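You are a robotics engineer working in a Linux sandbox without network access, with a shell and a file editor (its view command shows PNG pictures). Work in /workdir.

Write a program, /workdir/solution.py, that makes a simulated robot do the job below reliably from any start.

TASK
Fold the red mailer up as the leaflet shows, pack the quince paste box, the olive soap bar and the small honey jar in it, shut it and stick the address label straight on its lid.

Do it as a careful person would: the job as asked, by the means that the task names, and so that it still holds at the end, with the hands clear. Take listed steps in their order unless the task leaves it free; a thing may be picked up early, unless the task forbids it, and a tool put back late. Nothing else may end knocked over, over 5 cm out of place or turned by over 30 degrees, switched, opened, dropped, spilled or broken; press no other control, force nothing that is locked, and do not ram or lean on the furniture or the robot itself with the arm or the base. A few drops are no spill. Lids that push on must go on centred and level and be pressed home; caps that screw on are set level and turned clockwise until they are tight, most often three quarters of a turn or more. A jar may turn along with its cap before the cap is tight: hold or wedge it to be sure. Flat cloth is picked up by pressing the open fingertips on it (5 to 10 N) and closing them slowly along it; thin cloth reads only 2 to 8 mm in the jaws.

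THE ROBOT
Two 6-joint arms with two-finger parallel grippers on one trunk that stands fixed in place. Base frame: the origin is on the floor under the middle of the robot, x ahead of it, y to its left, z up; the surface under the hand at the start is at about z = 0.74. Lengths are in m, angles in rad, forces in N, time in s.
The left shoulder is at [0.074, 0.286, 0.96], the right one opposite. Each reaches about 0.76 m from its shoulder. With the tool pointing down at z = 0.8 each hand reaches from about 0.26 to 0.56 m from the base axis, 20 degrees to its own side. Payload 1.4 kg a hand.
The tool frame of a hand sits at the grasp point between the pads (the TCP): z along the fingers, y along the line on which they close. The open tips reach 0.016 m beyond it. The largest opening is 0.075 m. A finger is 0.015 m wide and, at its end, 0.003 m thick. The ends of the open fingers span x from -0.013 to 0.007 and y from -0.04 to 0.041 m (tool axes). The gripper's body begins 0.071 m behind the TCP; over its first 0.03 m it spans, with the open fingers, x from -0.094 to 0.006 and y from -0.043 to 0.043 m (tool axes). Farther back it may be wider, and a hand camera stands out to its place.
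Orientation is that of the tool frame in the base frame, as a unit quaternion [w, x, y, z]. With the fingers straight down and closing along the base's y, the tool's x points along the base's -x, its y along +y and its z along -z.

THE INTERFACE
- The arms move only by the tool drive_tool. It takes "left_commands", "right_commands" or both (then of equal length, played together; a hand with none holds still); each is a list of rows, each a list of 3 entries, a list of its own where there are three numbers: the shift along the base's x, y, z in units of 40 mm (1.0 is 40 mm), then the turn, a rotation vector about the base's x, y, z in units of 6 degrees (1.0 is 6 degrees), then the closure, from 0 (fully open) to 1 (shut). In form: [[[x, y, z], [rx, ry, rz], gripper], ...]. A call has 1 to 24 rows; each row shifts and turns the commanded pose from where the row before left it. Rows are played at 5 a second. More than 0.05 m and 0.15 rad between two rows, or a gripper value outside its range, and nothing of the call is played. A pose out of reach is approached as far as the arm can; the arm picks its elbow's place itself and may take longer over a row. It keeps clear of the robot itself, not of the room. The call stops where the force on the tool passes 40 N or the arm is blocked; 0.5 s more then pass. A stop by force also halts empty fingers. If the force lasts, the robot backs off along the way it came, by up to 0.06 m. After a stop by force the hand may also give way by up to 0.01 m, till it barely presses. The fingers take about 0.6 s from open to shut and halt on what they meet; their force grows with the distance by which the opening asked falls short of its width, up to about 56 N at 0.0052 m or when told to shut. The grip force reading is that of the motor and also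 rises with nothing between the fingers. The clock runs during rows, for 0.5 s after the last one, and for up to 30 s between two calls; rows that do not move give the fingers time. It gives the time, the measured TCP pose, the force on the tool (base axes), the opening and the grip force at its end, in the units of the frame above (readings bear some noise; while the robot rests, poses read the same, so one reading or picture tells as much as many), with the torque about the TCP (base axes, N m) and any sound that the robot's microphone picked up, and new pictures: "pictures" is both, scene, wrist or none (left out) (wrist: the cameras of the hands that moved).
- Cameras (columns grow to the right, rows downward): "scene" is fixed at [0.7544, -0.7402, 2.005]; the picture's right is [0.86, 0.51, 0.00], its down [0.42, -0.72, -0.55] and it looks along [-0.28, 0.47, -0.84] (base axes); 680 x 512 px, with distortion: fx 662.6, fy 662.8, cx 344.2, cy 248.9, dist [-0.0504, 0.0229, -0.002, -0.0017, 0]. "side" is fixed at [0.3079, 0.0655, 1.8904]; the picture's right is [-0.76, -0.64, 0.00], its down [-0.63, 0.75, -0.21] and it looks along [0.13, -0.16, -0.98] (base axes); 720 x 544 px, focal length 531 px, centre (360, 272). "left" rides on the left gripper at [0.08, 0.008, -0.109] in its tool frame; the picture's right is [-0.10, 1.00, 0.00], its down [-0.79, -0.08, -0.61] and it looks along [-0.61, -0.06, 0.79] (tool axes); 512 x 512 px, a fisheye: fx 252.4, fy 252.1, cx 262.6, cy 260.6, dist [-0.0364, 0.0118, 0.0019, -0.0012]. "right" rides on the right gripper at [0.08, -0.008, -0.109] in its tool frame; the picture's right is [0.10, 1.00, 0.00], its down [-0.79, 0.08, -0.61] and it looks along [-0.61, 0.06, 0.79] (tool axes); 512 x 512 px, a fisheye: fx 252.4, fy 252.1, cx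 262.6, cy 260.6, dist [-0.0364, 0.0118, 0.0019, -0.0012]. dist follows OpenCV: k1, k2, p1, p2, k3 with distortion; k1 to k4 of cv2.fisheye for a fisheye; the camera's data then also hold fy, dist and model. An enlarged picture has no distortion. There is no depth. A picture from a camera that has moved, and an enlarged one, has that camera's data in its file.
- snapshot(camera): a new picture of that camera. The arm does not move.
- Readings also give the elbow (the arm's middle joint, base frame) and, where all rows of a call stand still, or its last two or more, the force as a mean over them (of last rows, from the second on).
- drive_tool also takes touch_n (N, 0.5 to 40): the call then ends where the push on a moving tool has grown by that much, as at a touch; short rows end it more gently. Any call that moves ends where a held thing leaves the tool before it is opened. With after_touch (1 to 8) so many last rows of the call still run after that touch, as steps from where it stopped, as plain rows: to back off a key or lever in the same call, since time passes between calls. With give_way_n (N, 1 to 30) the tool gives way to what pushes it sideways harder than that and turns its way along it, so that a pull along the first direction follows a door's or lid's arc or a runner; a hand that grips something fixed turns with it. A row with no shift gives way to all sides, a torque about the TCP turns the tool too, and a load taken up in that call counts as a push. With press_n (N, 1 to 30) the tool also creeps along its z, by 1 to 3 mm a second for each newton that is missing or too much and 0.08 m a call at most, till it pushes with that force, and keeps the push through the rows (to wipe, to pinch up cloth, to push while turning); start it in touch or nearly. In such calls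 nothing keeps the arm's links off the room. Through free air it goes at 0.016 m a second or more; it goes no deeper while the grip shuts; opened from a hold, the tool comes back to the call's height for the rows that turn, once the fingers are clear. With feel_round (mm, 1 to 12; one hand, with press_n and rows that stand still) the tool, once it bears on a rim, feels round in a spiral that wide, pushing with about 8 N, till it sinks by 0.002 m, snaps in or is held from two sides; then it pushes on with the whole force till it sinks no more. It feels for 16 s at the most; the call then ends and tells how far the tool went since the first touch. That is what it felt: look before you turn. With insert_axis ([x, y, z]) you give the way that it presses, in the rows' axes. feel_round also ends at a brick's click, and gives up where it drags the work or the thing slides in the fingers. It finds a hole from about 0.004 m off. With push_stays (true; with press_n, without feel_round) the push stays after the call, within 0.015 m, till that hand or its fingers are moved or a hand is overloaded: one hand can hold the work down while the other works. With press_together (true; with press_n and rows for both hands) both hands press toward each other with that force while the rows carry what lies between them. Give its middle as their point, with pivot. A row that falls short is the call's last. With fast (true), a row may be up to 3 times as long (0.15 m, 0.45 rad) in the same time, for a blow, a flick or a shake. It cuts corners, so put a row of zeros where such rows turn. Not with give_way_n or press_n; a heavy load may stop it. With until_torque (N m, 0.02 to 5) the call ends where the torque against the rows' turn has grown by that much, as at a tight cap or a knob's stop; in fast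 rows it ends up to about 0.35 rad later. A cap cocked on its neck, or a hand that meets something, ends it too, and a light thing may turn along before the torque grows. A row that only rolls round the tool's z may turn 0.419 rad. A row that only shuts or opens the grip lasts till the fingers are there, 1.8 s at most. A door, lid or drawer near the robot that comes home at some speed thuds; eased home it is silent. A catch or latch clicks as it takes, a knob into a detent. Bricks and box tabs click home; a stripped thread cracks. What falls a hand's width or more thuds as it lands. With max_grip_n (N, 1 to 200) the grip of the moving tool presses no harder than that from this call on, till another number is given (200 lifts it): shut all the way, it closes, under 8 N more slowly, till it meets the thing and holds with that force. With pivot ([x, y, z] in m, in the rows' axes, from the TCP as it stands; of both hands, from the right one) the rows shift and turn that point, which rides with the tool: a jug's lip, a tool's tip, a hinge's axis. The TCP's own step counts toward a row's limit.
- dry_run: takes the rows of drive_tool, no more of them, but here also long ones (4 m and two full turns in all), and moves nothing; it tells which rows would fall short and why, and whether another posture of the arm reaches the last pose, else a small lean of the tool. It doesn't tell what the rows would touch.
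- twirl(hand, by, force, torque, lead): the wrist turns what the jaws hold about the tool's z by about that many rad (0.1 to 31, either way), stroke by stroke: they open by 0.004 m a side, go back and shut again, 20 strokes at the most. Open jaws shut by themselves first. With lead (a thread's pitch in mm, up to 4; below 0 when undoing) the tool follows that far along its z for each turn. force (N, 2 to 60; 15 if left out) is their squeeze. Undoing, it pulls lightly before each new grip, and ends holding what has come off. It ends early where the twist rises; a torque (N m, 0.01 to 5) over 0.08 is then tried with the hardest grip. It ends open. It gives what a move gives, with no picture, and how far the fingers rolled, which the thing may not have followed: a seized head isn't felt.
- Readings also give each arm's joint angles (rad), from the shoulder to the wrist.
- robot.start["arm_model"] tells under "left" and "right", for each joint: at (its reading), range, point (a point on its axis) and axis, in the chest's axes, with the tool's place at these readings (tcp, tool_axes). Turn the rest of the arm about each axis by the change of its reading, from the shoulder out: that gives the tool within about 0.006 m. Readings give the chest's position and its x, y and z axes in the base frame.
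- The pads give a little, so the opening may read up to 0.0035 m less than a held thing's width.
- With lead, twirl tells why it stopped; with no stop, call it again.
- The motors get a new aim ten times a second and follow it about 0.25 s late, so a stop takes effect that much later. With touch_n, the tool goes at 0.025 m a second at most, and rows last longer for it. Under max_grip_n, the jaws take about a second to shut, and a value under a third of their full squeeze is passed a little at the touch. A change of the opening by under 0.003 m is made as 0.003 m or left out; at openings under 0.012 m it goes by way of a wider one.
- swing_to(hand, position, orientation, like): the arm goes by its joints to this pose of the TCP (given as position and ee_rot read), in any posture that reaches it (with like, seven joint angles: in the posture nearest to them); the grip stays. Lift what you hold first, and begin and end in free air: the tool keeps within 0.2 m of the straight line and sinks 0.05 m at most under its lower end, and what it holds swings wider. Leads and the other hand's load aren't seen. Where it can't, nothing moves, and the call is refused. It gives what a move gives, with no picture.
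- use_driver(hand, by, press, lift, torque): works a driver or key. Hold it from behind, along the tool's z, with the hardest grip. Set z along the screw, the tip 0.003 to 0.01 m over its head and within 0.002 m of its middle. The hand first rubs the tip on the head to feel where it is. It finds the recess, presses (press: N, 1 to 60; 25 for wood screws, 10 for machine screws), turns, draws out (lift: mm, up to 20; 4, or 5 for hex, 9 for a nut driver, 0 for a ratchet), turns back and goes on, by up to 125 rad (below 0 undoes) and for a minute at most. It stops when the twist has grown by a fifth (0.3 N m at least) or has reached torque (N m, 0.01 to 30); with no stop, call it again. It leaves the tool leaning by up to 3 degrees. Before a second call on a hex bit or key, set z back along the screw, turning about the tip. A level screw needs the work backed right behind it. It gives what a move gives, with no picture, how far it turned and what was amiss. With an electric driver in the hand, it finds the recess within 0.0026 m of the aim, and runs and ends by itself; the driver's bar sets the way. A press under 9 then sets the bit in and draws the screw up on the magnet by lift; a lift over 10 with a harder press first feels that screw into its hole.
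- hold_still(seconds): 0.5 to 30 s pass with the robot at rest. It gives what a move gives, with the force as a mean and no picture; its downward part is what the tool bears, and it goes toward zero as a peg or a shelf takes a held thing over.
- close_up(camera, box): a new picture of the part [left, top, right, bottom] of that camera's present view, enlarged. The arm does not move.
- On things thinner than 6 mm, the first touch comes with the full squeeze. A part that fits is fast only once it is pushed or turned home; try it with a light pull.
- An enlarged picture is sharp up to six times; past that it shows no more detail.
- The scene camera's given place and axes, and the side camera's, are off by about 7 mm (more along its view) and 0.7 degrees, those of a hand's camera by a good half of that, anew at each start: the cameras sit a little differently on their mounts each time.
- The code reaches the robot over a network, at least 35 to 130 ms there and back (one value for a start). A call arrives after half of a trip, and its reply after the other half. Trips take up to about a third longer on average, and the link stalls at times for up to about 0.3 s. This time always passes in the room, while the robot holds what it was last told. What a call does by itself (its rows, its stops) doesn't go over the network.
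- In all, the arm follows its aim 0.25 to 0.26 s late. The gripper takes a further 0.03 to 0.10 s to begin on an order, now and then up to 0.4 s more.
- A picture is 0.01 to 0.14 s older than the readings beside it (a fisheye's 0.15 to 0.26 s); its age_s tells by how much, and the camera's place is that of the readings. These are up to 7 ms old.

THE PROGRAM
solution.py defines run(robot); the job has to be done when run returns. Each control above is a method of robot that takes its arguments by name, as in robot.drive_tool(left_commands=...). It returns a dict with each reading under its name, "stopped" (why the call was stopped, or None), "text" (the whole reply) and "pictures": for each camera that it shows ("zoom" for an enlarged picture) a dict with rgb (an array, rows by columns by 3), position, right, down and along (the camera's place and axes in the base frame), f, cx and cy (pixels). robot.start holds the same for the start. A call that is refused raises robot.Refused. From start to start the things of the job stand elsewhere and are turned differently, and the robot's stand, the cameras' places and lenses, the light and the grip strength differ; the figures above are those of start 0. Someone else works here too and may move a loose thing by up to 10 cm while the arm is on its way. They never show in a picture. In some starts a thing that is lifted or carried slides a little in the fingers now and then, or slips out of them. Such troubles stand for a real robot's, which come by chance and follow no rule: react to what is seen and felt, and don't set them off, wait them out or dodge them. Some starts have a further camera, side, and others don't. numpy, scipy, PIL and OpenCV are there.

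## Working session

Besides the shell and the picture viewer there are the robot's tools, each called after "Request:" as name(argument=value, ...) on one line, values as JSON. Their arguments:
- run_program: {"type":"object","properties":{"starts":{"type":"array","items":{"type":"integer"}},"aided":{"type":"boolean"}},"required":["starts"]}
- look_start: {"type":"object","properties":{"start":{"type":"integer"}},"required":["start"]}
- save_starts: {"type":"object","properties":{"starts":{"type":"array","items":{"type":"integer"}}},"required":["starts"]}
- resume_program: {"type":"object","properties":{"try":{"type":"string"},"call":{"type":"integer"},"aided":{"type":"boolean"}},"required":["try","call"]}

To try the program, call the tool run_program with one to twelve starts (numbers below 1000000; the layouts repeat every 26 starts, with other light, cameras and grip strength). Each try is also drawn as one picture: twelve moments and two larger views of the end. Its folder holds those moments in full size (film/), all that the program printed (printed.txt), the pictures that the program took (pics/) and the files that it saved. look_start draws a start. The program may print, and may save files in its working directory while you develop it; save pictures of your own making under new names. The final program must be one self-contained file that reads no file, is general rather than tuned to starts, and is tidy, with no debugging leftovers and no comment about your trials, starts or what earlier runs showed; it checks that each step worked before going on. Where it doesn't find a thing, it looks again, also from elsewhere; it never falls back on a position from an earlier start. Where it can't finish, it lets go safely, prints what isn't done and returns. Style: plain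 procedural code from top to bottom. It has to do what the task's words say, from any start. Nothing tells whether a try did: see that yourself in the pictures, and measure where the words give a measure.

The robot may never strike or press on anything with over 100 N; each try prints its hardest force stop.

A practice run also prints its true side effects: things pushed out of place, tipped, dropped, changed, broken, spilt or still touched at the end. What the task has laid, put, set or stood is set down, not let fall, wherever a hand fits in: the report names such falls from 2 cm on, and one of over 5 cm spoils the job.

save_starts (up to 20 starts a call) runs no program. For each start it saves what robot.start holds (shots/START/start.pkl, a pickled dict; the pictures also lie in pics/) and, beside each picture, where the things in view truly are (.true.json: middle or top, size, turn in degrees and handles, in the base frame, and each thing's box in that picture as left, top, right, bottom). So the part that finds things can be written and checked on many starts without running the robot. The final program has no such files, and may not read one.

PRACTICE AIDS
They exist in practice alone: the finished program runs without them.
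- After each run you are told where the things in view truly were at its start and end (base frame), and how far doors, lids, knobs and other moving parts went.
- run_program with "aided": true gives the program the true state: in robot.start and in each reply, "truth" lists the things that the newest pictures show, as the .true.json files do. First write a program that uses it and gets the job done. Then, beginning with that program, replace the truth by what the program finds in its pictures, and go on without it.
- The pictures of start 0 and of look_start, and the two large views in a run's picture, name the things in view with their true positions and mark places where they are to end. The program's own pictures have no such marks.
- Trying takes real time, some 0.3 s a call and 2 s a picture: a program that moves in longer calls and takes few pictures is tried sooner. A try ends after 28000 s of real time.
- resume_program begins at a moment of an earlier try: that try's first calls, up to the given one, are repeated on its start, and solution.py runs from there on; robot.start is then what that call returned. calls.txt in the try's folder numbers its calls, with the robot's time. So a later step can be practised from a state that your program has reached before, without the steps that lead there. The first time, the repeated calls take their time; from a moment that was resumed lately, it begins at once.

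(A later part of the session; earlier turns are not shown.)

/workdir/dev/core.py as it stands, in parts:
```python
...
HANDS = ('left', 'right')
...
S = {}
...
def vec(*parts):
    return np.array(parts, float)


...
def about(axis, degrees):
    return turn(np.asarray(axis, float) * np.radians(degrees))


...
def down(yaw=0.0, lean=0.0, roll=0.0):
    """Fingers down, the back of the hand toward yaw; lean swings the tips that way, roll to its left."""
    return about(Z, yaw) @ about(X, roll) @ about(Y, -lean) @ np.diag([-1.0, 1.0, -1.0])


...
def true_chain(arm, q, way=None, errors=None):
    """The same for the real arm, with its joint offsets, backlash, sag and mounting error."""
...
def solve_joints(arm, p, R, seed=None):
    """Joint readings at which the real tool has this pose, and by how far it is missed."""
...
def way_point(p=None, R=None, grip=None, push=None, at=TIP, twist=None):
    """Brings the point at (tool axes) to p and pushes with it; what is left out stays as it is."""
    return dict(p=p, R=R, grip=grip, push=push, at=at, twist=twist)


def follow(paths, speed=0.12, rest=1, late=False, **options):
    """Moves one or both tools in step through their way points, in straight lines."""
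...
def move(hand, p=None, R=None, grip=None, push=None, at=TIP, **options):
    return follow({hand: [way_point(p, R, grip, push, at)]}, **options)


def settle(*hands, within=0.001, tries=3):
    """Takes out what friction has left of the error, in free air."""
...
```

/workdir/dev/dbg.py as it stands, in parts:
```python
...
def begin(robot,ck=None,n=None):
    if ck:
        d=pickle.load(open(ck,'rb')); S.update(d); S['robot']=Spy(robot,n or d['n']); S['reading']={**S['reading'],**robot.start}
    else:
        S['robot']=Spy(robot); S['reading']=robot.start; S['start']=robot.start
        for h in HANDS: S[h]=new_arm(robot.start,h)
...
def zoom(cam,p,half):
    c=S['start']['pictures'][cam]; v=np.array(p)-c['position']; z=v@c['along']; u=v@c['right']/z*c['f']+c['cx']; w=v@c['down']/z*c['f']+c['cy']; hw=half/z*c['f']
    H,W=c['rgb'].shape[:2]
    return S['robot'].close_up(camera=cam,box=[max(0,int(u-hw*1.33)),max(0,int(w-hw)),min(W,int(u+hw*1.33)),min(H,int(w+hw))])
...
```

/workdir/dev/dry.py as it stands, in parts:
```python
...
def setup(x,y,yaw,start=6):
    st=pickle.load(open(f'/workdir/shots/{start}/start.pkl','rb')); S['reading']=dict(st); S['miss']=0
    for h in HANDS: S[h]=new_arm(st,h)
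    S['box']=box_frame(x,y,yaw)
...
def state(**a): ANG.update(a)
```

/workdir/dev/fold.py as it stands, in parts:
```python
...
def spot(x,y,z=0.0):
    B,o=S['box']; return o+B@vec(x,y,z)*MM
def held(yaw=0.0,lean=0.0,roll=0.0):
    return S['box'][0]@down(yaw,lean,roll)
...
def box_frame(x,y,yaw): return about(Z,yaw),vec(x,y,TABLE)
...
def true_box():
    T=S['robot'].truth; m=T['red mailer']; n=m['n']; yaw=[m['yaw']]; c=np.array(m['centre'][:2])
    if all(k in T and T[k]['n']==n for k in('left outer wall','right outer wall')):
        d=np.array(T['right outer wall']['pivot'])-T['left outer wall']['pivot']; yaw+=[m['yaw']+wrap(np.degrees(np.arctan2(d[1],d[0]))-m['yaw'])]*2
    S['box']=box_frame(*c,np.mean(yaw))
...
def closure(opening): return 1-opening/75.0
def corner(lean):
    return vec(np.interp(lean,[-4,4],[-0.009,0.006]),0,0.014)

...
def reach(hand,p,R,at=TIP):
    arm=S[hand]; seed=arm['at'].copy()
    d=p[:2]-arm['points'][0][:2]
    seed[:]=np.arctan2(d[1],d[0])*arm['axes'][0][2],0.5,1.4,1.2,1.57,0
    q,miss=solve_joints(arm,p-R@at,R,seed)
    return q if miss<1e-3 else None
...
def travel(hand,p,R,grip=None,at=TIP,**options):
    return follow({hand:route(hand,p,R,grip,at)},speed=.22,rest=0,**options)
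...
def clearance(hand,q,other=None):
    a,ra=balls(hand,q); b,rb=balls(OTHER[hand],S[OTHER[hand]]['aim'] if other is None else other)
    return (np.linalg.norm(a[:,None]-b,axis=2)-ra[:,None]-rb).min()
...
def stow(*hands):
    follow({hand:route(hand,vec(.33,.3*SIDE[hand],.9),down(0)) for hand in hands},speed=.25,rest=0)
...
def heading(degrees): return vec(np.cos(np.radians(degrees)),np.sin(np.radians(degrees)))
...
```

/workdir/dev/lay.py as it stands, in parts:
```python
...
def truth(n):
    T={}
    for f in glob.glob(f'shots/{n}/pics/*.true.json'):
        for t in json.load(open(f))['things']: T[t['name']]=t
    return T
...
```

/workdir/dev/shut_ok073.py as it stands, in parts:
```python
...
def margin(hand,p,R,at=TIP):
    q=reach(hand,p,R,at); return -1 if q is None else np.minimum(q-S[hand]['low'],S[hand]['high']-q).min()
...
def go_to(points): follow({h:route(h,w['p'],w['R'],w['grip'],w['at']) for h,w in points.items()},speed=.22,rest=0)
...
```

View /workdir/start0/pics/000_scene.png

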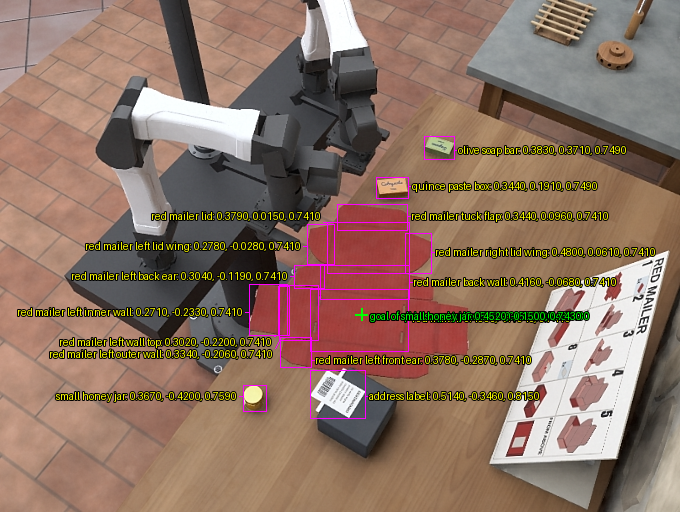

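```bash
cd /workdir/dev; cat dry.py; cat d7.py; cat lay.py | head -20; cat geom.py | head -50
```

```text
"""offline dry run: plays step functions on an ideal robot and reports clearances to the panels"""
import sys; sys.path.insert(0,'/workdir/dev')
import core, fold, geom, pickle
from fold import *
from geom import frames, pdist, PAN
F2=geom.FING[::5]; B2=geom.BODY[::3]
WR=np.vstack([geom.hull_cloud([(-44+35*np.cos(a),35*np.sin(a),z) for a in np.arange(8)*np.pi/4 for z in(-190,-230)],12)])
ANG={}; LIM=[15]; SKIP=set(); rec={h:[] for h in HANDS}; _order=core.order
def order(arm,goal,push,twist):
    q=_order(arm,goal,push,twist); rec[arm['hand']].append((arm['aim'].copy(),S['miss'])); S['miss']=0; return q
def send(orders,grips,**o):
    B,org=S['box']; T=frames(ANG); import traceback; fr=[f for f in traceback.extract_stack()[:-1] if f.name not in('follow','move','travel','<module>')]
    tag=f'{fr[-1].name}:{fr[-1].lineno}' if fr else 'top'
    for h in orders:
        arm=S[h]; worst={}; n=len(rec[h])
        for i,(q,miss) in enumerate(rec[h]):
            p,R=true_chain(arm,q)[:2]; w=75*(1-grips[h][min(i,len(grips[h])-1)])
            C=np.vstack([F2+[0,w/2,0],F2*[1,-1,1]-[0,w/2,0],B2,WR]); P=((C*MM@R.T+p-org)@B)/MM
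            vals={k:pdist(P,k,T)[0] for k in PAN if k not in SKIP and k!='base'}; vals={k:(d.min(),C[d.argmin()]) for k,d in vals.items()}
            cam=p+R@vec(.08,0,-.115)
            vals['arms']=(clearance(h,q)/MM-8,None); vals['miss']=(LIM[0]-(miss>1e-3)*(LIM[0]+miss/MM),None)
            if cam[2]<.94: vals['cam']=(cam[0]/MM-195,None)
            for k,(d,c) in vals.items():
                if d<LIM[0] and d<worst.get(k,(99,))[0]: worst[k]=d,i,c
        print(f'{tag} {h[0]} n{n}',' '.join(f"{k}={d:.0f}#{i}"+('' if c is None else '@'+','.join(str(int(x)) for x in c)) for k,(d,i,c) in worst.items()))
        rec[h].clear(); arm['sent']=orders[h][-1]; arm['grip']=grips[h][-1]
        q=np.zeros(7); q[JOINTS]=arm['aim']; S['reading'][h+'_joint angles']=q
core.order=order; core.send=send
for name in('true_box','brief','settle','sb'): setattr(fold,name,lambda *a,**k:None)
fold.angles=lambda:''
def setup(x,y,yaw,start=6):
    st=pickle.load(open(f'/workdir/shots/{start}/start.pkl','rb')); S['reading']=dict(st); S['miss']=0
    for h in HANDS: S[h]=new_arm(st,h)
    S['box']=box_frame(x,y,yaw)
def put(hand,p,R,grip=1,at=TIP):
    arm=S[hand]; q=reach(hand,p,R,at); arm.update(aim=q,sent=q,goal=(p-R@at,R),grip=grip); r=np.zeros(7); r[JOINTS]=q; S['reading'][hand+'_joint angles']=r
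def state(**a): ANG.update(a)
from dry import *
import shut, geom
from shut import *
base=dict(F=90,B=90,lf=90,lb=90,rf=90,rb=90,LO=90,LT=90,LI=90,RO=90,RT=90,RI=90,lw=0,rw=0,tk=60)
def fk(hand,b,lam,rho,off=0,up=0,w=80,op=38):
    p,along,out,normal=wing_point(hand,b,w,85,op*np.sin(np.radians(rho)),1.5); inner=lid_axes(b)[1]; c,s=heading(lam); u,v=heading(rho)
    R=tool_axes(side_way(hand,-c*(v*X-u*inner)-s*along),side_way(hand,u*X+v*inner))
    if R[:,0]@side_way(hand,along)<0: R=R@about(Z,180)
    low=np.sign(R[:,1]@side_way(hand,X))
    return way_point(at_side(hand,*(p+off*X-up*inner)),R,closure(op),0*Z,TIP+low*op/2*MM*Y)
def show(hand,f,ang,skip):
    S['box']=C; P=f(); q=reach(hand,P['p'],P['R'],P['at'])
    if q is None: s='--'
    else:
        m=np.minimum(q-S[hand]['low'],S[hand]['high']-q); s=f'j{m.argmin()+1}={np.degrees(m.min()):.0f}'
    S['box']=box_frame(0,0,0); n=geom.near(f(),ang,lim=8,skip=skip)
    return s+''.join(' '+x.split('@')[0] for x in n.split())
setup(.395,.02,-92); C=S['box']
for hand in HANDS:
  for lam,rho in((45,45),(55,45),(65,45),(72,45),(45,58),(55,58),(65,58)):
    print(hand,lam,rho,' | '.join(show(hand,lambda:fk(hand,b,lam,rho,off,up),{**base,'lid':90-b,'lw':80,'rw':80},['lid',hand[0]+'w']) for b,off,up in((88,0,0),(88,40,6),(82,0,0),(82,40,6),(76,0,0),(76,40,6))))
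import json,glob,sys,pickle; sys.path.insert(0,'dev')
import numpy as np, cv2
from vis import OUT,proj,camR
def truth(n):
    T={}
    for f in glob.glob(f'shots/{n}/pics/*.true.json'):
        for t in json.load(open(f))['things']: T[t['name']]=t
    return T
if __name__=='__main__':
  ims=[]
  for n in range(20):
    s=pickle.load(open(f'shots/{n}/start.pkl','rb')); T=truth(n)
    c=s['pictures']['side']; K=0.004
    ys,xs=np.meshgrid(np.arange(.66,-.66,-K),np.arange(.95,0.05,-K))
    P=np.stack([xs,ys,0*xs+.74],-1); u=proj(c,(P-c['position'])@camR(c)).astype('f4')
    im=cv2.remap(c['rgb'][:,:,::-1],u[...,0],u[...,1],1)
    px=lambda p:np.stack([(.66-p[...,1])/K,(.95-p[...,0])/K],-1).round().astype(np.int32)
    def rect(t,sz=None,off=(0,0),col=(255,255,0)):
        a=np.radians(t['yaw']); R=np.array([[np.cos(a),-np.sin(a)],[np.sin(a),np.cos(a)]]); sz=sz or t['size'][:2]
        q=(np.array([[1,1],[1,-1],[-1,-1],[-1,1]])*np.array(sz)/2+off)@R.T+t['centre'][:2]; cv2.polylines(im,[px(q)],True,col,1)
"""offline: hand cloud against box panels (box frame, mm)"""
import numpy as np, cv2
from core import *
from scipy.spatial import ConvexHull
def mir(p): return [(-x,y) for x,y in p]
EAR=[(95,66),(147.5,66),(151.5,70),(151.5,106.5),(127.6,119.7),(95,122)]
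WING=[(87,127),(96,128.8),(116,142.7),(130,160.3),(140.3,177.5),(140.3,218.2),(87,237)]
# name: parent, hinge point, outward dir, polygon (flat coords)
PAN={'base':(None,None,None,[(-98.3,-61.5),(98.3,-61.5),(98.3,61.5),(-98.3,61.5)]),
 'F':('base',(0,-61.5),(0,-1),[(-95,-61.5),(95,-61.5),(95,-124.4),(-95,-124.4)]),
 'B':('base',(0,61.5),(0,1),[(-95,61.5),(95,61.5),(95,124.6),(-95,124.6)]),
 'lid':('B',(0,124.6),(0,1),[(-87.5,124.6),(87.5,124.6),(87.5,244.3),(-87.5,244.3)]),
 'tk':('lid',(0,244.3),(0,1),[(-82,244.3),(82,244.3),(82,280),(76,294),(62,300),(-62,300),(-76,294),(-82,280)])}
for s,a,A in((1,'r','R'),(-1,'l','L')):
    m=lambda P,e=1:[(s*x,e*y) for x,y in P]
    PAN[a+'f']=('F',(s*95,0),(s,0),m(EAR,-1)); PAN[a+'b']=('B',(s*95,0),(s,0),m(EAR)); PAN[a+'w']=('lid',(s*87,0),(s,0),m(WING))
    PAN[A+'O']=('base',(s*98.3,0),(s,0),m([(98.3,-62.4),(161.3,-62.4),(161.3,62.4),(98.3,62.4)]))
    PAN[A+'T']=(A+'O',(s*161.3,0),(s,0),m([(161.3,-58.4),(168,-58.4),(168,58.4),(161.3,58.4)]))
    PAN[A+'I']=(A+'T',(s*168,0),(s,0),m([(168,-58.4),(228.3,-55),(231.5,-43),(231.5,43),(228.3,55),(168,58.4)]))
def frames(ang):
    T={'base':(np.eye(3),np.zeros(3))}
    for k,(par,h,u,_) in PAN.items():
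        if par:
            R0,t0=T[par]; r=about(np.cross([*u,0],Z),ang.get(k,0)); h=vec(*h,1.5); T[k]=R0@r,t0+R0@(h-r@h)
    return T
def hull_cloud(V,step=2.0):
    V=np.array(V,float); H=ConvexHull(V); P=[]
    for a,b,c in V[H.simplices]:
        n=int(max(np.linalg.norm(a-b),np.linalg.norm(a-c),np.linalg.norm(b-c))/step)+1
        i,j=np.mgrid[:n+1,:n+1].reshape(2,-1); k=i+j<=n; P.append(a+np.outer(i[k]/n,b-a)+np.outer(j[k]/n,c-a))
    P=np.vstack(P); return P[np.unique((P/step*1.5).round().astype(int),axis=0,return_index=True)[1]]
SEC=[(14,-9,6,3),(8,-9,6,4.5),(-40,-60,6,15),(-55,-97,6,20),(-71,-100,6,22)]
sec=lambda z,a,b,t:[(x,y,z) for x in(a,b) for y in(0,t)]
FING=np.vstack([hull_cloud(sec(*SEC[i])+sec(*SEC[i+1]),1.5 if i<2 else 3) for i in range(4)])
BODY=np.vstack([hull_cloud([(x,y,z) for x in(-94,6) for y in(-43,43) for z in(-71,-101)],4),hull_cloud([(x,y,z) for x in(-75,-13) for y in(-31,31) for z in(-101,-190)],6),
   hull_cloud([(x,y,z) for x in(62,100) for y in(-22,22) for z in(-100,-140)],5),hull_cloud([(x,y,z) for x in(-13,80) for y in(-8,8) for z in(-140,-150)],6)])
def cloud(w=0): return np.vstack([FING+[0,w/2,0],FING*[1,-1,1]-[0,w/2,0],BODY])
def pdist(P,k,T):
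    R,t=T[k]; q=(P-t)@R; poly=np.array(PAN[k][3],float); c=poly.mean(0); d=np.full(len(q),-1e9)
    for a,b in zip(poly,np.roll(poly,-1,0)):
        n=unit([b[1]-a[1],a[0]-b[0]]); n=n*np.sign(n@(a-c)); d=np.maximum(d,(q[:,:2]-a)@n)
    e=abs(q[:,2]-1.5)-1.5
    return np.where((d<0)&(e<0),np.maximum(d,e),np.hypot(np.maximum(d,0),np.maximum(e,0))),q
def placed(wp,w=None):
    """way point (base frame = box frame at identity) -> cloud in mm"""
    w=75*(1-wp['grip']) if w is None else w; C=cloud(w); return (C-wp['at']*1000)@wp['R'].T+(wp['p']-[0,0,TABLE])*1000,C
def near(wp,ang,lim=8,skip=()):
    P,C=placed(wp); T=frames(ang); out=[]
    for k in PAN:
        if k in skip: continue
```

```bash
cd /workdir/dev; cat > d8.py <<'E'
from dry import *
from shut import *
L=[(.514,-.346,-90),(.674,-.245,-92),(.626,-.261,-108),(.333,-.383,-110),(.647,-.505,-54),(.41,-.524,-121),(.532,-.446,-114),(.515,-.49,-86),(.378,-.458,-102),(.667,-.373,-55),(.462,-.442,-67),(.344,-.366,-111),(.523,-.316,-128),(.469,-.307,-66),(.49,-.37,-88),(.441,-.369,-98),(.352,-.498,-105),(.552,-.362,-90),(.64,-.295,-54),(.669,-.369,-63)]
setup(.39,.02,-90)
def best(hand,p,R):
    arm=S[hand]; out=None
    for s4 in(1.2,0,-1):
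      for s5 in (1.57,.5,2.6):
       for s6 in(-1.5,0,1.5):
        seed=arm['at'].copy(); d=p[:2]-arm['points'][0][:2]
        seed[:]=np.arctan2(d[1],d[0])*arm['axes'][0][2],0.5,1.4,s4,s5,s6
        q,miss=solve_joints(arm,p,R,seed)
        if miss<1e-3: return q
def show(hand,p,az,pitch,flip):
    R=down(az,90-pitch)@about(Z,90*flip); q=best(hand,p,R)
    if q is None: return '     --     '
    arm=S[hand]; m=np.minimum(q-arm['low'],arm['high']-q); pp,RR,pts,_=true_chain(arm,q); cam=pp+RR@vec(.08,0,-.115)
    return f'j{m.argmin()+1}:{np.degrees(m.min()):2.0f} w{pts[4][0]*100:2.0f} c{cam[0]*100:2.0f}'
if __name__=='__main__':
  print(S['right']['low'],S['right']['high'],S['right']['at'])
  for i,(x,y,a) in enumerate(L):
    az=a+90; p=vec(*(vec(x,y)-.032*heading(az)),.815)
    print(f'{i:2d} {x:.2f} {y:.2f} {az:3d}',' | '.join(show('right',p,az,pt,f) for pt in(15,30,45,60) for f in (1,-1)))
  for hand in HANDS:
   for x,y,az in((.37,.02,0),(.42,.02,0),(.47,.02,0),(.40,.02,30),(.40,.02,50),(.40,.02,90),(.42,-.1,0),(.42,-.1,30)):
    p=vec(*(vec(x,y)-.032*heading(az)),.808)
    print(f'{hand[0]}  {x:.2f} {y:.2f} {az:3d}',' | '.join(show(hand,p,az,pt,f) for pt in(15,30,45,60) for f in (1,-1)))
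E
time python3 d8.py
```

```text
[-2.6 -1.5  0.  -1.5  0.  -2.1] [3.  2.1 3.1 1.5 3.1 2.1] [0.1 0.3 1.6 1.2 1.6 0.1]
 0 0.51 -0.35   0      --      |      --      | j3:29 w36 c38 | j4:25 w36 c38 | j3:38 w39 c40 | j6:28 w39 c40 | j6:41 w43 c42 | j6:28 w43 c42
 1 0.67 -0.24  -2 j4:24 w49 c53 | j4:28 w49 c53 | j6:26 w52 c55 | j6:36 w52 c54 | j6:25 w55 c56 | j6:38 w55 c56 | j6:25 w59 c59 | j6:40 w59 c58
 2 0.63 -0.26 -18 j4:17 w44 c51 | j4:29 w47 c47 | j6:15 w47 c53 | j6:48 w49 c48 | j6:10 w50 c54 | j6:54 w53 c49 | j6: 9 w54 c57 | j6:56 w56 c52
 3 0.33 -0.38 -20      --      |      --      |      --      |      --      |      --      |      --      | j3:11 w24 c28 | j3:13 w27 c22
 4 0.65 -0.51  36 j5:20 w54 c48 |      --      |      --      |      --      |      --      |      --      |      --      |      --     
 5 0.41 -0.52 -31      --      |      --      | j3:18 w25 c34 | j3:17 w30 c26 | j3:27 w28 c35 | j3:26 w33 c27 | j6:37 w31 c37 | j6:33 w37 c29
 6 0.53 -0.45 -24      --      | j4: 4 w38 c37 | j6:27 w37 c44 | j4:36 w41 c38 | j6:26 w40 c46 | j6:40 w44 c40 | j6:26 w44 c48 | j6:41 w48 c42
 7 0.52 -0.49   4 j4:21 w34 c37 | j4: 5 w33 c38 | j5:50 w36 c38 | j6: 9 w36 c39 | j5:59 w39 c40 | j6: 5 w39 c41 | j6:63 w43 c42 | j6: 3 w43 c43
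 8 0.38 -0.46 -12      --      |      --      | j3:12 w21 c27 | j3: 2 w23 c23 | j3:20 w24 c28 | j3:10 w27 c25 | j3:32 w28 c31 | j6:18 w31 c27
 9 0.67 -0.37  35 j5:31 w55 c50 | j6: 8 w50 c60 | j5:40 w57 c51 |      --      | j3:48 w60 c53 |      --      |      --      |      --     
10 0.46 -0.44  23 j5:23 w32 c30 | j6: 2 w28 c36 | j5:35 w34 c31 |      --      | j5:49 w37 c33 |      --      | j5:63 w40 c35 |      --     
11 0.34 -0.37 -21      --      |      --      |      --      |      --      |      --      | j3: 3 w25 c21 | j3:11 w25 c29 | j3:16 w29 c23
12 0.52 -0.32 -38 j4: 9 w36 c46 | j4:31 w42 c36 |      --      | j5:41 w44 c37 |      --      | j5:53 w46 c38 |      --      | j5:65 w50 c40
13 0.47 -0.31  24 j4: 6 w32 c31 |      --      | j3:31 w35 c32 | j6:10 w31 c38 | j3:39 w38 c33 | j6: 6 w34 c40 | j3:50 w42 c35 | j6: 4 w38 c42
14 0.49 -0.37   2      --      |      --      | j3:27 w34 c36 | j3:20 w33 c36 | j3:36 w37 c37 | j6:22 w37 c38 | j6:48 w41 c40 | j6:22 w41 c40
15 0.44 -0.37  -8      --      |      --      | j3:12 w28 c32 | j3:11 w29 c30 | j3:21 w31 c34 | j3:19 w33 c32 | j3:34 w35 c36 | j3:33 w37 c34
16 0.35 -0.50 -15      --      |      --      | j3:14 w18 c25 | j3: 2 w21 c20 | j3:22 w21 c26 | j3:10 w24 c22 | j3:34 w25 c29 | j6:12 w28 c24
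17 0.55 -0.36   0 j4: 5 w37 c41 |      --      | j4:36 w40 c42 | j6:26 w40 c42 | j6:40 w43 c44 | j6:26 w43 c44 | j6:42 w47 c46 | j6:26 w47 c46
18 0.64 -0.29  36 j5:37 w53 c48 | j6:13 w47 c57 | j5:45 w55 c49 | j6: 2 w50 c58 | j5:55 w58 c50 |      --      | j4:48 w61 c52 |      --     
19 0.67 -0.37  27 j5:40 w53 c51 | j6:15 w49 c58 | j5:47 w56 c52 | j6: 4 w52 c59 | j5:57 w59 c53 |      --      | j3:34 w62 c55 |      --     
l  0.37 0.02   0 j5:23 w19 c23 |      --      | j5:35 w21 c24 |      --      | j5:49 w24 c26 |      --      | j5:63 w27 c28 |      --     
l  0.42 0.02   0 j5:29 w24 c28 | j6: 8 w24 c28 | j5:39 w26 c29 |      --      | j5:51 w29 c31 |      --      | j5:64 w33 c33 |      --     
l  0.47 0.02   0 j4:31 w29 c33 | j4:12 w29 c33 | j5:43 w31 c34 | j6: 2 w31 c34 | j5:54 w34 c36 |      --      | j4:65 w38 c38 |      --     
l  0.40 0.02  30 j5:13 w27 c24 |      --      | j5:28 w29 c25 |      --      | j4:40 w31 c26 |      --      | j4:38 w34 c28 |      --     
l  0.40 0.02  50      --      |      --      |      --      |      --      | j4: 2 w36 c27 |      --      | j4:15 w38 c28 |      --     
l  0.40 0.02  90      --      |      --      |      --      |      --      |      --      |      --      |      --      |      --     
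l  0.42 -0.10   0 j5:23 w24 c28 |      --      | j5:35 w26 c29 |      --      | j5:48 w29 c31 |      --      | j4:44 w32 c33 |      --     
l  0.42 -0.10  30      --      |      --      |      --      |      --      |      --      |      --      |      --      |      --     
r  0.37 0.02   0      --      | j5:21 w19 c23 |      --      | j5:33 w21 c24 |      --      | j5:48 w24 c26 |      --      | j4:62 w27 c28
r  0.42 0.02   0 j6: 5 w24 c28 | j5:27 w24 c28 |      --      | j5:37 w26 c29 |      --      | j5:50 w29 c31 |      --      | j4:61 w33 c33
r  0.47 0.02   0 j6:10 w29 c33 | j5:32 w29 c33 |      --      | j5:41 w31 c34 |      --      | j5:53 w34 c36 |      --      | j4:59 w38 c38
r  0.40 0.02  30      --      | j4: 2 w22 c32 | j6:22 w28 c25 | j4:35 w24 c33 | j6:20 w31 c26 | j3:45 w26 c34 | j6:19 w35 c28 | j6:49 w30 c36
r  0.40 0.02  50      --      |      --      | j4:30 w34 c25 | j4:25 w27 c38 | j6:41 w36 c27 | j6:27 w29 c39 | j6:42 w39 c28 | j6:26 w32 c40
r  0.40 0.02  90 j5:21 w47 c32 |      --      | j5:34 w48 c32 |      --      | j5:48 w48 c32 |      --      | j4:58 w48 c32 |      --     
r  0.42 -0.10   0      --      | j4:12 w24 c28 | j6: 5 w26 c29 | j3:35 w26 c29 |      --      | j3:42 w29 c31 |      --      | j3:53 w33 c33
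r  0.42 -0.10  30      --      |      --      | j4:17 w31 c27 | j4:16 w26 c35 | j3:26 w34 c28 | j3:25 w29 c36 | j6:36 w37 c30 | j6:34 w33 c38
real	1m2.518s
user	1m2.121s
sys	0m0.408s
```

```bash
cd /workdir; cat > dev/label.py <<'E'
from shut import *
def lab():
    t=S['robot'].truth.get('address label'); return f"{(np.array(t['centre'])*1000).round()} sz{(np.array(t['size'])*1000).round()} y{t['yaw']} t{t['tilt']} z{t['foot_top_z']} n{t['n']}" if t else ''
def label_grip(az,pitch,skew,flip): return down(az,90-pitch)@about(X,skew)@about(Z,90*flip)
def shot(cam,name):
    r=S['robot'].snapshot(camera=cam); cv2.imwrite(name+'.png',r['pictures'][cam]['rgb'][:,:,::-1]); return r['pictures'][cam]
def zshot(cam,p,half,name):
    r=zoom(cam,p,half); cv2.imwrite(name+'.png',r['pictures']['zoom']['rgb'][:,:,::-1])
E
cat > solution.py <<'E'
import sys
sys.path.insert(0,'/workdir/dev')
from label import *
@main
def run(robot):
    begin(robot,'/workdir/runs/073_start6/ck_z.pkl'); true_box(); S['quiet']=1
    follow({h:[way_point(tip(h)+.06*Z)] for h in HANDS},rest=0); stow(*HANDS); ck('p')
    c=vec(.532,-.446,.815); az=-24; u=vec(*heading(az),0)
    zshot('scene',c,.09,'a0')
    travel('right',c-.03*u+.07*Z,down(az,15),0); shot('right','a1')
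    R=label_grip(az,30,0,-1); p=c-.0285*u
    travel('right',p-.05*u+.04*Z,R,closure(24)); follow({'right':[way_point(p-.03*u+.004*Z)]}); settle('right'); shot('right','a2')
    follow({'right':[way_point(p)]},speed=.05); settle('right'); shot('right','a3'); st('at','right'); print(lab()); ck('q')
    move('right',grip=1,rest=4,max_grip_n=15); shot('right','a4'); st('grip','right'); zshot('scene',c,.09,'a5'); print(lab())
    follow({'right':[way_point(p+.02*Z+.004*u),way_point(p+.04*Z+.015*u)]},speed=.04); shot('right','a6'); st('up','right'); print(lab())
    follow({'right':[way_point(p+.12*Z+.015*u)]},speed=.05); shot('right','a7'); st('up','right'); zshot('scene',c+.08*Z,.09,'a8'); print(lab())
E
```

```text
(no output)
```

Request:
resume_program(try="073_start6", call=337, aided=true)

```text
start 6: the program ran to its end; ended at 767 s after 24 calls; force stops 0; side effects: fp label is still touched; picture: runs/074_start6/film.png
truly, at the start (base frame, m): red mailer middle [0.38, -0.051, 0.741], turned -84.0 degrees; quince paste box middle [0.555, 0.309, 0.749], turned 170.0 degrees; red mailer inside top [0.384, -0.051, 0.743], turned -84.0 degrees; olive soap bar middle [0.338, 0.341, 0.749], turned 68.0 degrees; small honey jar middle [0.404, -0.472, 0.759], turned -104.0 degrees; address label middle [0.532, -0.446, 0.815], turned -114.0 degrees; red mailer left front ear middle [0.276, 0.062, 0.741], turned to -0.0 degrees (shut 90.0, open 0.0); red mailer right inner wall middle [0.4, -0.249, 0.741], turned to 0.0 degrees (shut 90.0, open 0.0); red mailer right wall top middle [0.397, -0.215, 0.741], turned to 0.0 degrees (shut 90.0, open 0.0); red mailer right outer wall middle [0.393, -0.18, 0.741], turned to 0.0 degrees (shut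 90.0, open 0.0); red mailer right front ear middle [0.301, -0.182, 0.741], turned to -0.0 degrees (shut 90.0, open 0.0); red mailer left outer wall middle [0.367, 0.078, 0.741], turned to 0.0 degrees (shut 90.0, open 0.0); red mailer left wall top middle [0.363, 0.113, 0.741], turned to 0.0 degrees (shut 90.0, open 0.0); red mailer left inner wall middle [0.36, 0.147, 0.741], turned to 0.0 degrees (shut 90.0, open 0.0); red mailer front wall middle [0.288, -0.06, 0.741], turned to 0.0 degrees (shut 90.0, open 0.0); red mailer right back ear middle [0.484, -0.163, 0.741], turned to 0.0 degrees (shut 90.0, open 0.0)
truly, at the end (base frame, m): red mailer middle [0.37, 0.021, 0.741], turned -94.0 degrees; quince paste box middle [0.375, 0.065, 0.752], turned 177.0 degrees; red mailer inside top [0.374, 0.021, 0.743], turned -94.0 degrees; olive soap bar middle [0.35, -0.007, 0.752], turned -93.0 degrees; address label middle [0.539, -0.448, 0.919], turned -114.0 degrees; label feeder middle [0.569, -0.462, 0.777], turned -114.0 degrees; red mailer left wall top middle [0.376, 0.116, 0.804], turned to 94.6 degrees (shut 90.0, open 0.0); red mailer left outer wall middle [0.376, 0.12, 0.773], turned to 89.6 degrees (shut 90.0, open 0.0); red mailer left lid wing middle [0.376, 0.109, 0.779], turned to 89.0 degrees (shut 90.0, open 0.0); red mailer left inner wall middle [0.376, 0.113, 0.773], turned to 84.7 degrees (shut 90.0, open 0.0); red mailer lid middle [0.371, 0.021, 0.802], turned to 91.2 degrees (shut 90.0, open 0.0); red mailer front wall middle [0.308, 0.025, 0.773], turned to 89.3 degrees (shut 90.0, open 0.0); red mailer tuck flap middle [0.311, 0.025, 0.772], turned to 88.4 degrees (shut 90.0, open 0.0); red mailer back wall middle [0.431, 0.018, 0.773],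 turned to 91.0 degrees (shut 90.0, open 0.0); red mailer right wall top middle [0.364, -0.074, 0.804], turned to 92.8 degrees (shut 90.0, open 0.0); red mailer right lid wing middle [0.365, -0.066, 0.779], turned to 89.0 degrees (shut 90.0, open 0.0)
truly, parts that move: red mailer left front ear turns from 90 (shut) to 0 (open) degrees: -0 at the start, -0 to -0 on the way, -0 at the end; red mailer right inner wall turns from 90 (shut) to 0 (open) degrees: 0 at the start, 0 to 0 on the way, 0 at the end; red mailer right wall top turns from 90 (shut) to 0 (open) degrees: 0 at the start, 0 to 92.8 on the way, 92.8 at the end; red mailer right outer wall turns from 90 (shut) to 0 (open) degrees: 0 at the start, 0 to 89.6 on the way, 89.6 at the end; red mailer right front ear turns from 90 (shut) to 0 (open) degrees: -0 at the start, -0 to -0 on the way, -0 at the end; red mailer left outer wall turns from 90 (shut) to 0 (open) degrees: 0 at the start, 0 to 89.6 on the way, 89.6 at the end; red mailer left wall top turns from 90 (shut) to 0 (open) degrees: 0 at the start, 0 to 94.6 on the way, 94.6 at the end; red mailer left inner wall turns from 90 (shut) to 0 (open) degrees: 0 at the start, 0 to 84.7 on the way, 84.7 at the end
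== ck p call 339 t=739.7 real=4
[353] at: r [ 506.8 -436.8 816.7] e[ 0.8 -2.2 1.6] r[-0.2 -0.5 -0.6] F[-1. 0.7 -5.7] w24.0 lid=91 lw=89 tk=88 box[370, 21, 741] y-94 t0 
[ 532. -446.  815.] sz[60. 85.  0.] y-114.0 t0 z[0.814, 0.816] n353
== ck q call 353 t=755.3 real=18
[355] grip: r [ 508.4 -436.9 819.7] e[ 2.4 -2.4 4.5] r[-0.3 -0.8 -0.5] F[-1.4 0.7 -4.5] w0.6 lid=91 lw=89 tk=88 box[370, 21, 741] y-94 t0 
[ 534. -446.  822.] sz[60. 85.  0.] y-115.0 t0 z[0.815, 0.83] n356
[358] up: r [ 520.2 -441.4 856.4] e[ 0.5 -0.8 1.3] r[-0.6 -0.4 -0.2] F[-0.5 1. -5.3] w0.6 lid=91 lw=89 rw=89 tk=88 box[370, 21, 741] y-94 t0 
[ 539. -448.  840.] sz[60. 85.  0.] y-114.0 t36 z[0.815, 0.864] n358
[360] up: r [ 520.2 -440.9 935. ] e[ 0.5 -0.3 -0.1] r[-0.6 -0.2 -0.1] F[ 0.3 2. -5.9] w0.6 lid=91 lw=89 rw=89 tk=88 box[370, 21, 741] y-94 t0 
[ 539. -448.  919.] sz[60. 85.  0.] y-114.0 t36 z[0.894, 0.943] n361
== ck z call 361 t=766.7 real=40
```

```bash
cd /workdir/runs/074_start6; cat ../../dev/mont.py; python3 ../../dev/mont.py /workdir/pics/m.png 3 500 a0.png a1.png a2.png a3.png a4.png a5.png a6.png a7.png a8.png
```

```text
import sys,cv2,numpy as np
# usage: mont.py out cols width files...
out,cols,w=sys.argv[1],int(sys.argv[2]),int(sys.argv[3]); ims=[]
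for f in sys.argv[4:]:
    im=cv2.imread(f); im=cv2.resize(im,(w,int(im.shape[0]*w/im.shape[1])),interpolation=cv2.INTER_AREA)
    cv2.putText(im,f.split('/')[-1][:-4],(3,14),0,0.5,(0,255,255),1); ims.append(im)
H=max(i.shape[0] for i in ims); ims=[np.pad(i,((0,H-i.shape[0]),(0,0),(0,0))) for i in ims]
while len(ims)%cols: ims.append(ims[0]*0)
cv2.imwrite(out,np.vstack([np.hstack(ims[i:i+cols]) for i in range(0,len(ims),cols)]))
```

View /workdir/pics/m.png

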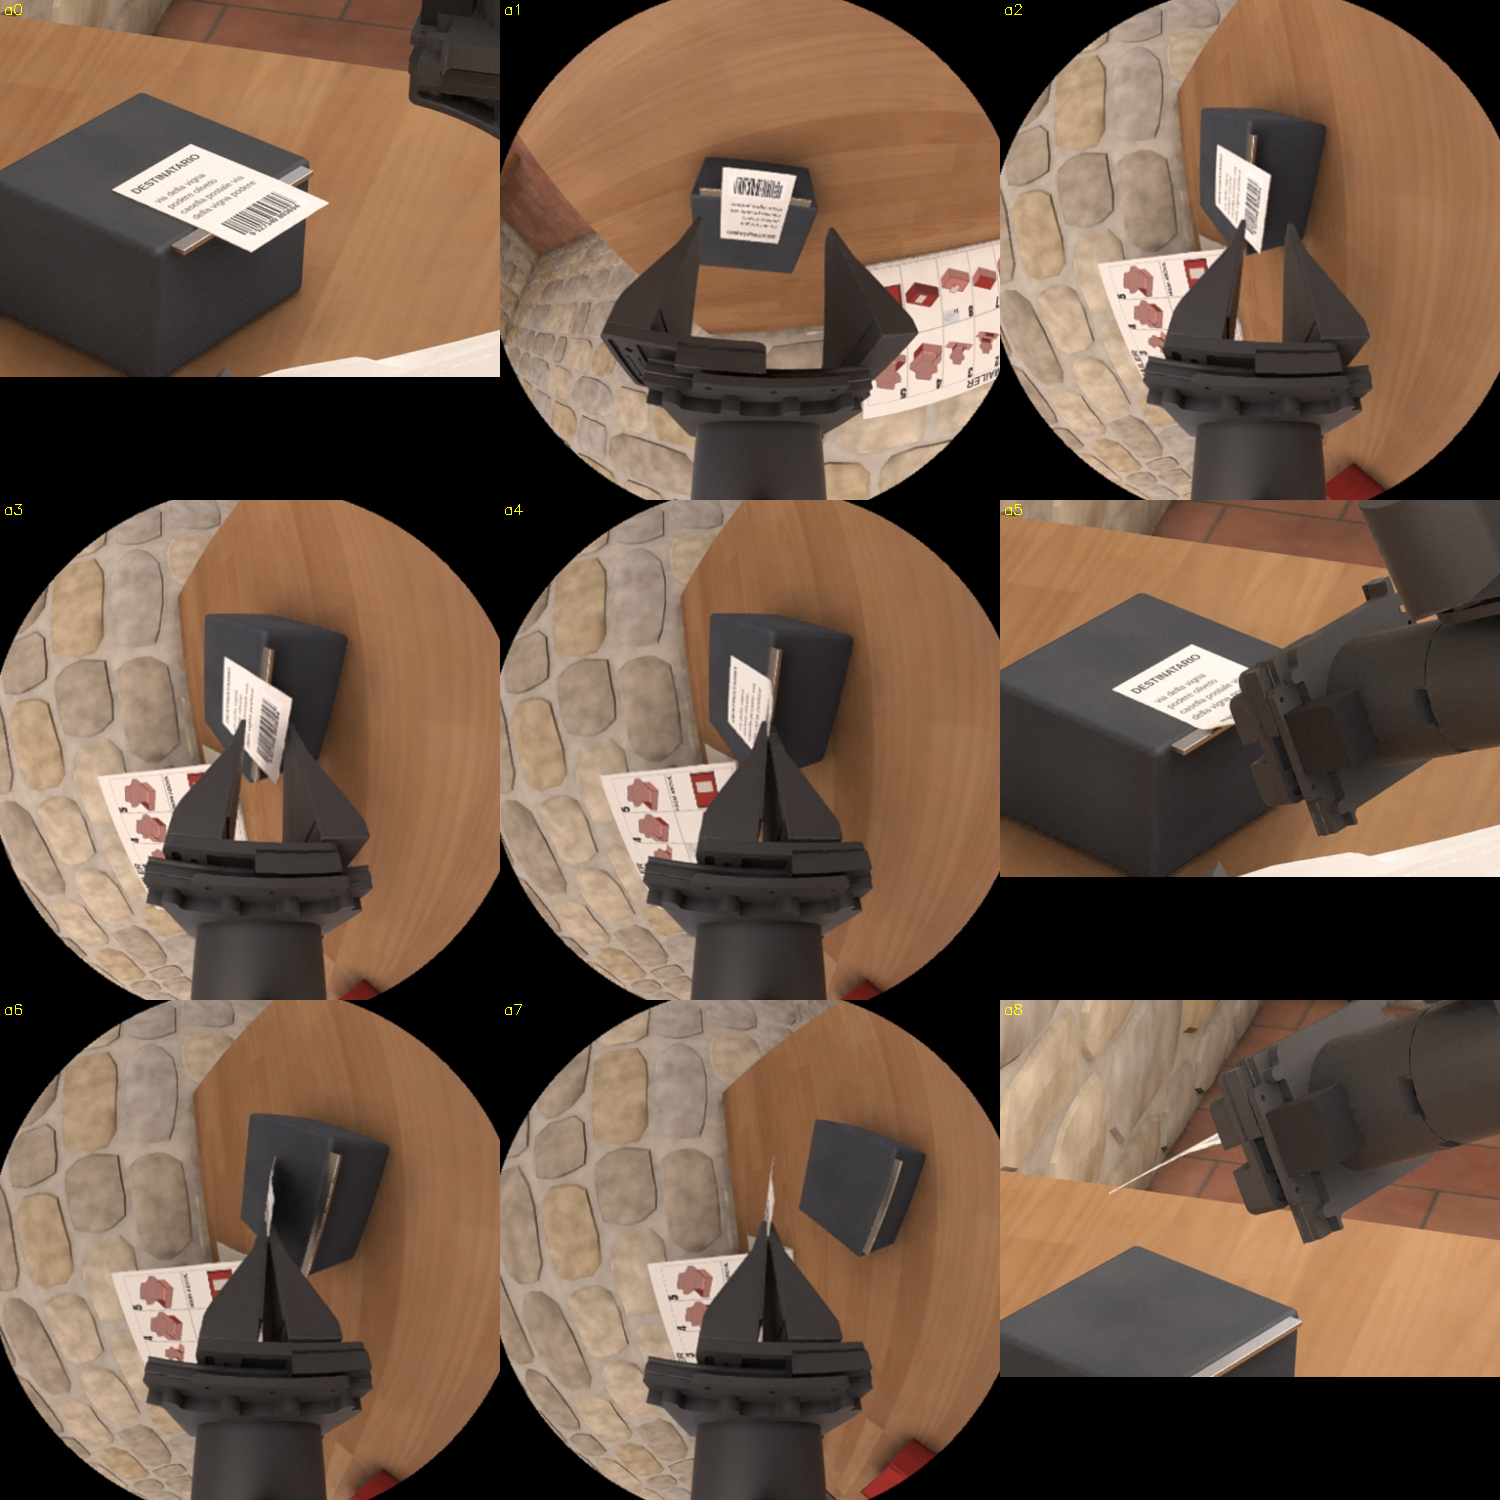

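```bash
cd /workdir; cat >> dev/label.py <<'E'
LID=66.0
def label_way(y,z,pitch,opening=0,skew=0,flip=-1,push=0):
    return way_point(spot(0,y,LID+z),S['box'][0]@label_grip(90,pitch,skew,flip),closure(opening),-push*Z)
def dab(hand,y,z,opening=40,push=0):
    return way_point(spot(0,y,LID+z),held(90,-15,0),closure(opening),-push*Z,corner(-15))
E
cat > dev/d9.py <<'E'
from dry import *
from label import *
setup(.37,.021,-94)
state(F=90,B=90,lf=90,lb=90,rf=90,rb=90,LO=90,LT=90,LI=90,RO=90,RT=90,RI=90,lw=90,rw=90,tk=90,lid=90)
for pitch in (20,30,40):
  w=label_way(-28,4,pitch); q=reach('right',w['p'],w['R']); print(pitch,q, true_chain(S['right'],q)[2][3:]*1000)
  for yaw,lean,roll in((90,0,0),(90,0,-30),(90,15,-30),(90,0,-45),(0,20,0),(0,20,-30),(45,0,-30),(45,20,-30)):
    R=held(yaw,lean,roll); ql=reach('left',spot(0,20,66),R)
    print('  ',yaw,lean,roll,None if ql is None else (round(clearance('left',ql,q)*1000),round(np.degrees(margin('left',spot(0,20,66),R)))))
E
cd dev; python3 d9.py
```

```text
20 [ 1.3  0.8  2.  -0.2  2.7 -0.6] [[164.4  39.3 934.6]
 [185.8 108.7 892.5]
 [209.   74.3 859.6]]
   90 0 0 (38, 27)
   90 0 -30 (-11, 55)
   90 15 -30 (-5, 62)
   90 0 -45 (-8, 46)
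   0 20 0 (46, 49)
   0 20 -30 None
   45 0 -30 (47, 10)
   45 20 -30 (26, 50)
30 [ 1.2  0.7  1.9  0.1  2.6 -0.5] [[179.4  47.2 967.8]
 [200.9 109.8 916.3]
 [219.7  73.6 882.5]]
   90 0 0 (36, 27)
   90 0 -30 (-11, 55)
   90 15 -30 (-15, 62)
   90 0 -45 (-5, 46)
   0 20 0 (44, 49)
   0 20 -30 None
   45 0 -30 (34, 10)
   45 20 -30 (21, 50)
40 [ 1.2  0.7  1.8  0.3  2.4 -0.5] [[198.1  51.4 995.7]
 [220.8 109.1 939.2]
 [234.1  72.6 903.2]]
   90 0 0 (15, 27)
   90 0 -30 (-1, 55)
   90 15 -30 (-32, 62)
   90 0 -45 (4, 46)
   0 20 0 (34, 49)
   0 20 -30 None
   45 0 -30 (22, 10)
   45 20 -30 (20, 50)
```

```bash
cd /workdir; cat >> dev/label.py <<'E'
def dab(x,y,z,opening=0,push=0,lean=25):
    return way_point(spot(x,y,LID+z),held(0,lean,0),closure(opening),-push*Z,corner(lean))
E
cat > solution.py <<'E'
import sys
sys.path.insert(0,'/workdir/dev')
from label import *
@main
def run(robot):
    begin(robot,'/workdir/runs/074_start6/ck_z.pkl'); S['box']=box_frame(.370,.021,-94); S['quiet']=1
    W=label_way; c=spot(0,0,66)
    go_to({'left':dab(-150,60,90)})
    go_to({'right':W(-15,100,30)}); follow({'right':[W(-15,55,30)]}); settle('right'); ck('r'); print(lab())
    shot('left','a0'); zshot('scene',c,.09,'a1')
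    for i,(y,z) in enumerate([(-15,40),(-22,25),(-27,10),(-27,5)]):
        follow({'right':[W(y,z,30)]},speed=.04); settle('right'); sb('down','right'); print(lab())
        if i in(1,3): shot('left',f'a2{i}')
    ck('s')
    follow({'left':[dab(0,22,40),dab(0,22,8)]}); follow({'left':[dab(0,22,0),dab(0,22,0,0,8)]},speed=.04,rest=3); sb('press','left'); print(lab()); shot('right','a4')
    follow({'right':[W(-27,8,30,8)]},rest=2,max_grip_n=200); shot('right','a5'); print(lab())
    follow({'right':[W(-50,10,30,8),W(-60,30,30,8)]},speed=.04); sb('away','right'); shot('right','a6'); print(lab())
    follow({'left':[dab(0,22,0),dab(-20,22,60)]},speed=.06); shot('left','a7'); print(lab()); zshot('scene',c,.09,'a8')
E
```

```text
(no output)
```

Request:
resume_program(try="074_start6", call=361, aided=true)

```text
start 6: the program ran to its end; ended at 803 s after 32 calls; force stops 0; side effects: none; picture: runs/075_start6/film.png
truly, at the start (base frame, m): red mailer middle [0.38, -0.051, 0.741], turned -84.0 degrees; quince paste box middle [0.555, 0.309, 0.749], turned 170.0 degrees; red mailer inside top [0.384, -0.051, 0.743], turned -84.0 degrees; olive soap bar middle [0.338, 0.341, 0.749], turned 68.0 degrees; small honey jar middle [0.404, -0.472, 0.759], turned -104.0 degrees; address label middle [0.532, -0.446, 0.815], turned -114.0 degrees; red mailer left front ear middle [0.276, 0.062, 0.741], turned to -0.0 degrees (shut 90.0, open 0.0); red mailer right inner wall middle [0.4, -0.249, 0.741], turned to 0.0 degrees (shut 90.0, open 0.0); red mailer right wall top middle [0.397, -0.215, 0.741], turned to 0.0 degrees (shut 90.0, open 0.0); red mailer right outer wall middle [0.393, -0.18, 0.741], turned to 0.0 degrees (shut 90.0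, open 0.0); red mailer right front ear middle [0.301, -0.182, 0.741], turned to -0.0 degrees (shut 90.0, open 0.0); red mailer left outer wall middle [0.367, 0.078, 0.741], turned to 0.0 degrees (shut 90.0, open 0.0); red mailer left wall top middle [0.363, 0.113, 0.741], turned to 0.0 degrees (shut 90.0, open 0.0); red mailer left inner wall middle [0.36, 0.147, 0.741], turned to 0.0 degrees (shut 90.0, open 0.0); red mailer front wall middle [0.288, -0.06, 0.741], turned to 0.0 degrees (shut 90.0, open 0.0); red mailer right back ear middle [0.484, -0.163, 0.741], turned to 0.0 degrees (shut 90.0, open 0.0)
truly, at the end (base frame, m): red mailer middle [0.37, 0.024, 0.741], turned -94.0 degrees; address label middle [0.371, 0.023, 0.804], turned -94.0 degrees; red mailer front wall middle [0.308, 0.029, 0.773], turned to 89.4 degrees (shut 90.0, open 0.0); red mailer tuck flap middle [0.311, 0.029, 0.772], turned to 88.4 degrees (shut 90.0, open 0.0); red mailer lid middle [0.37, 0.024, 0.802], turned to 91.2 degrees (shut 90.0, open 0.0); red mailer left wall top middle [0.377, 0.119, 0.804], turned to 94.6 degrees (shut 90.0, open 0.0); red mailer back wall middle [0.431, 0.02, 0.773], turned to 91.0 degrees (shut 90.0, open 0.0); red mailer right front ear middle [0.328, -0.068, 0.772], turned to 89.5 degrees (shut 90.0, open 0.0); red mailer right wall top middle [0.363, -0.071, 0.804], turned to 92.8 degrees (shut 90.0, open 0.0); red mailer left lid wing middle [0.377, 0.111, 0.779], turned to 89.0 degrees (shut 90.0, open 0.0); red mailer right lid wing middle [0.364, -0.063, 0.779], turned to 89.0 degrees (shut 90.0, open 0.0); red mailer left inner wall middle [0.377, 0.115, 0.773], turned to 84.7 degrees (shut 90.0, open 0.0); red mailer right inner wall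 middle [0.363, -0.067, 0.773], turned to 86.6 degrees (shut 90.0, open 0.0); red mailer left outer wall middle [0.377, 0.122, 0.773], turned to 89.6 degrees (shut 90.0, open 0.0); red mailer right outer wall middle [0.362, -0.074, 0.773], turned to 89.6 degrees (shut 90.0, open 0.0)
truly, parts that move: red mailer left front ear turns from 90 (shut) to 0 (open) degrees: -0 at the start, -0 to 89.5 on the way, 89.5 at the end; red mailer right inner wall turns from 90 (shut) to 0 (open) degrees: 0 at the start, 0 to 86.6 on the way, 86.6 at the end; red mailer right wall top turns from 90 (shut) to 0 (open) degrees: 0 at the start, 0 to 92.8 on the way, 92.8 at the end; red mailer right outer wall turns from 90 (shut) to 0 (open) degrees: 0 at the start, 0 to 89.6 on the way, 89.6 at the end; red mailer right front ear turns from 90 (shut) to 0 (open) degrees: -0 at the start, -0 to 89.5 on the way, 89.5 at the end; red mailer left outer wall turns from 90 (shut) to 0 (open) degrees: 0 at the start, 0 to 89.6 on the way, 89.6 at the end; red mailer left wall top turns from 90 (shut) to 0 (open) degrees: 0 at the start, 0 to 94.6 on the way, 94.6 at the end; red mailer left inner wall turns from 90 (shut) to 0 (open) degrees: 0 at the start, 0 to 84.7 on the way, 84.7 at the end
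== ck r call 367 t=779.1 real=18
[380.  23. 846.] sz[60. 85.  0.] y-94.0 t36 z[0.821, 0.87] n367
[373] down: r [ 2.8 -15.7 102.4] e[ 2.7 -0.7 -3.4] r[-0.5 -0.9 0. ] F[-6. 0.6 -3.3] w0.6 lid=91 lw=89 rw=89 tk=88 box[370, 21, 741] y-94 t0 
[379.  19. 828.] sz[60. 85.  0.] y-94.0 t32 z[0.805, 0.851] n373
[377] down: r [ 2.3 -22.5 88.1] e[ 2.3 -0.5 -2.9] r[-0. -0.6 0. ] F[-5.8 2.1 -3.3] w0.6 lid=91 lw=89 rw=89 tk=88 box[370, 21, 741] y-94 t0 
[375.  20. 821.] sz[60. 85.  0.] y-94.0 t19 z[0.805, 0.836] n377
[381] down: r [ 0.3 -26.5 75.3] e[ 0.2 0.4 -0.7] r[ 0.3 -0.1 -0.4] F[-3.6 2.9 -2.7] w0.6 lid=91 lw=89 rw=89 tk=88 box[370, 24, 741] y-94 t0 
[373.  22. 814.] sz[60. 85.  0.] y-94.0 t6 z[0.805, 0.823] n381
[382] down: r [ 0.4 -26.4 71. ] e[ 0.3 0.6 -0. ] r[ 0.4 -0.3 -0.3] F[-1. 0.5 4. ] w0.6 lid=91 lw=89 rw=89 tk=88 box[370, 24, 741] y-94 t0 
[373.  22. 811.] sz[60. 85.  0.] y-94.0 t5 z[0.803, 0.818] n382
== ck s call 383 t=792.1 real=52
[385] press: l [ 6.6 18.1 69.7] e[-0.5 -3.9 0.4] r[-0.2 0.7 -0. ] F[ 0.5 2.1 13.3] w0.0 lid=91 lw=89 rw=89 tk=88 box[370, 24, 741] y-94 t0 
[373.  22. 811.] sz[60. 85.  0.] y-94.0 t2 z[0.803, 0.819] n385
[372.  22. 809.] sz[60. 85.  0.] y-94.0 t2 z[0.803, 0.814] n388
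[389] away: r [ -2.1 -60.4 93.7] e[-2.1 -0.4 -2.2] r[-0.2 0.1 -0.3] F[ 0.8 2.2 -3.8] w7.0 lid=91 lw=89 rw=89 tk=88 box[370, 24, 741] y-94 t0 
[371.  23. 804.] sz[60. 85.  0.] y-94.0 t2 z[0.802, 0.806] n390
[371.  23. 804.] sz[60. 85.  0.] y-94.0 t2 z[0.802, 0.806] n392
== ck z call 393 t=802.6 real=78
```

```bash
cd /workdir/runs/075_start6; python3 ../../dev/mont.py /workdir/pics/m.png 3 420 a0.png a21.png a23.png a4.png a5.png a6.png a7.png a8.png a1.png
```

```text
(no output)
```

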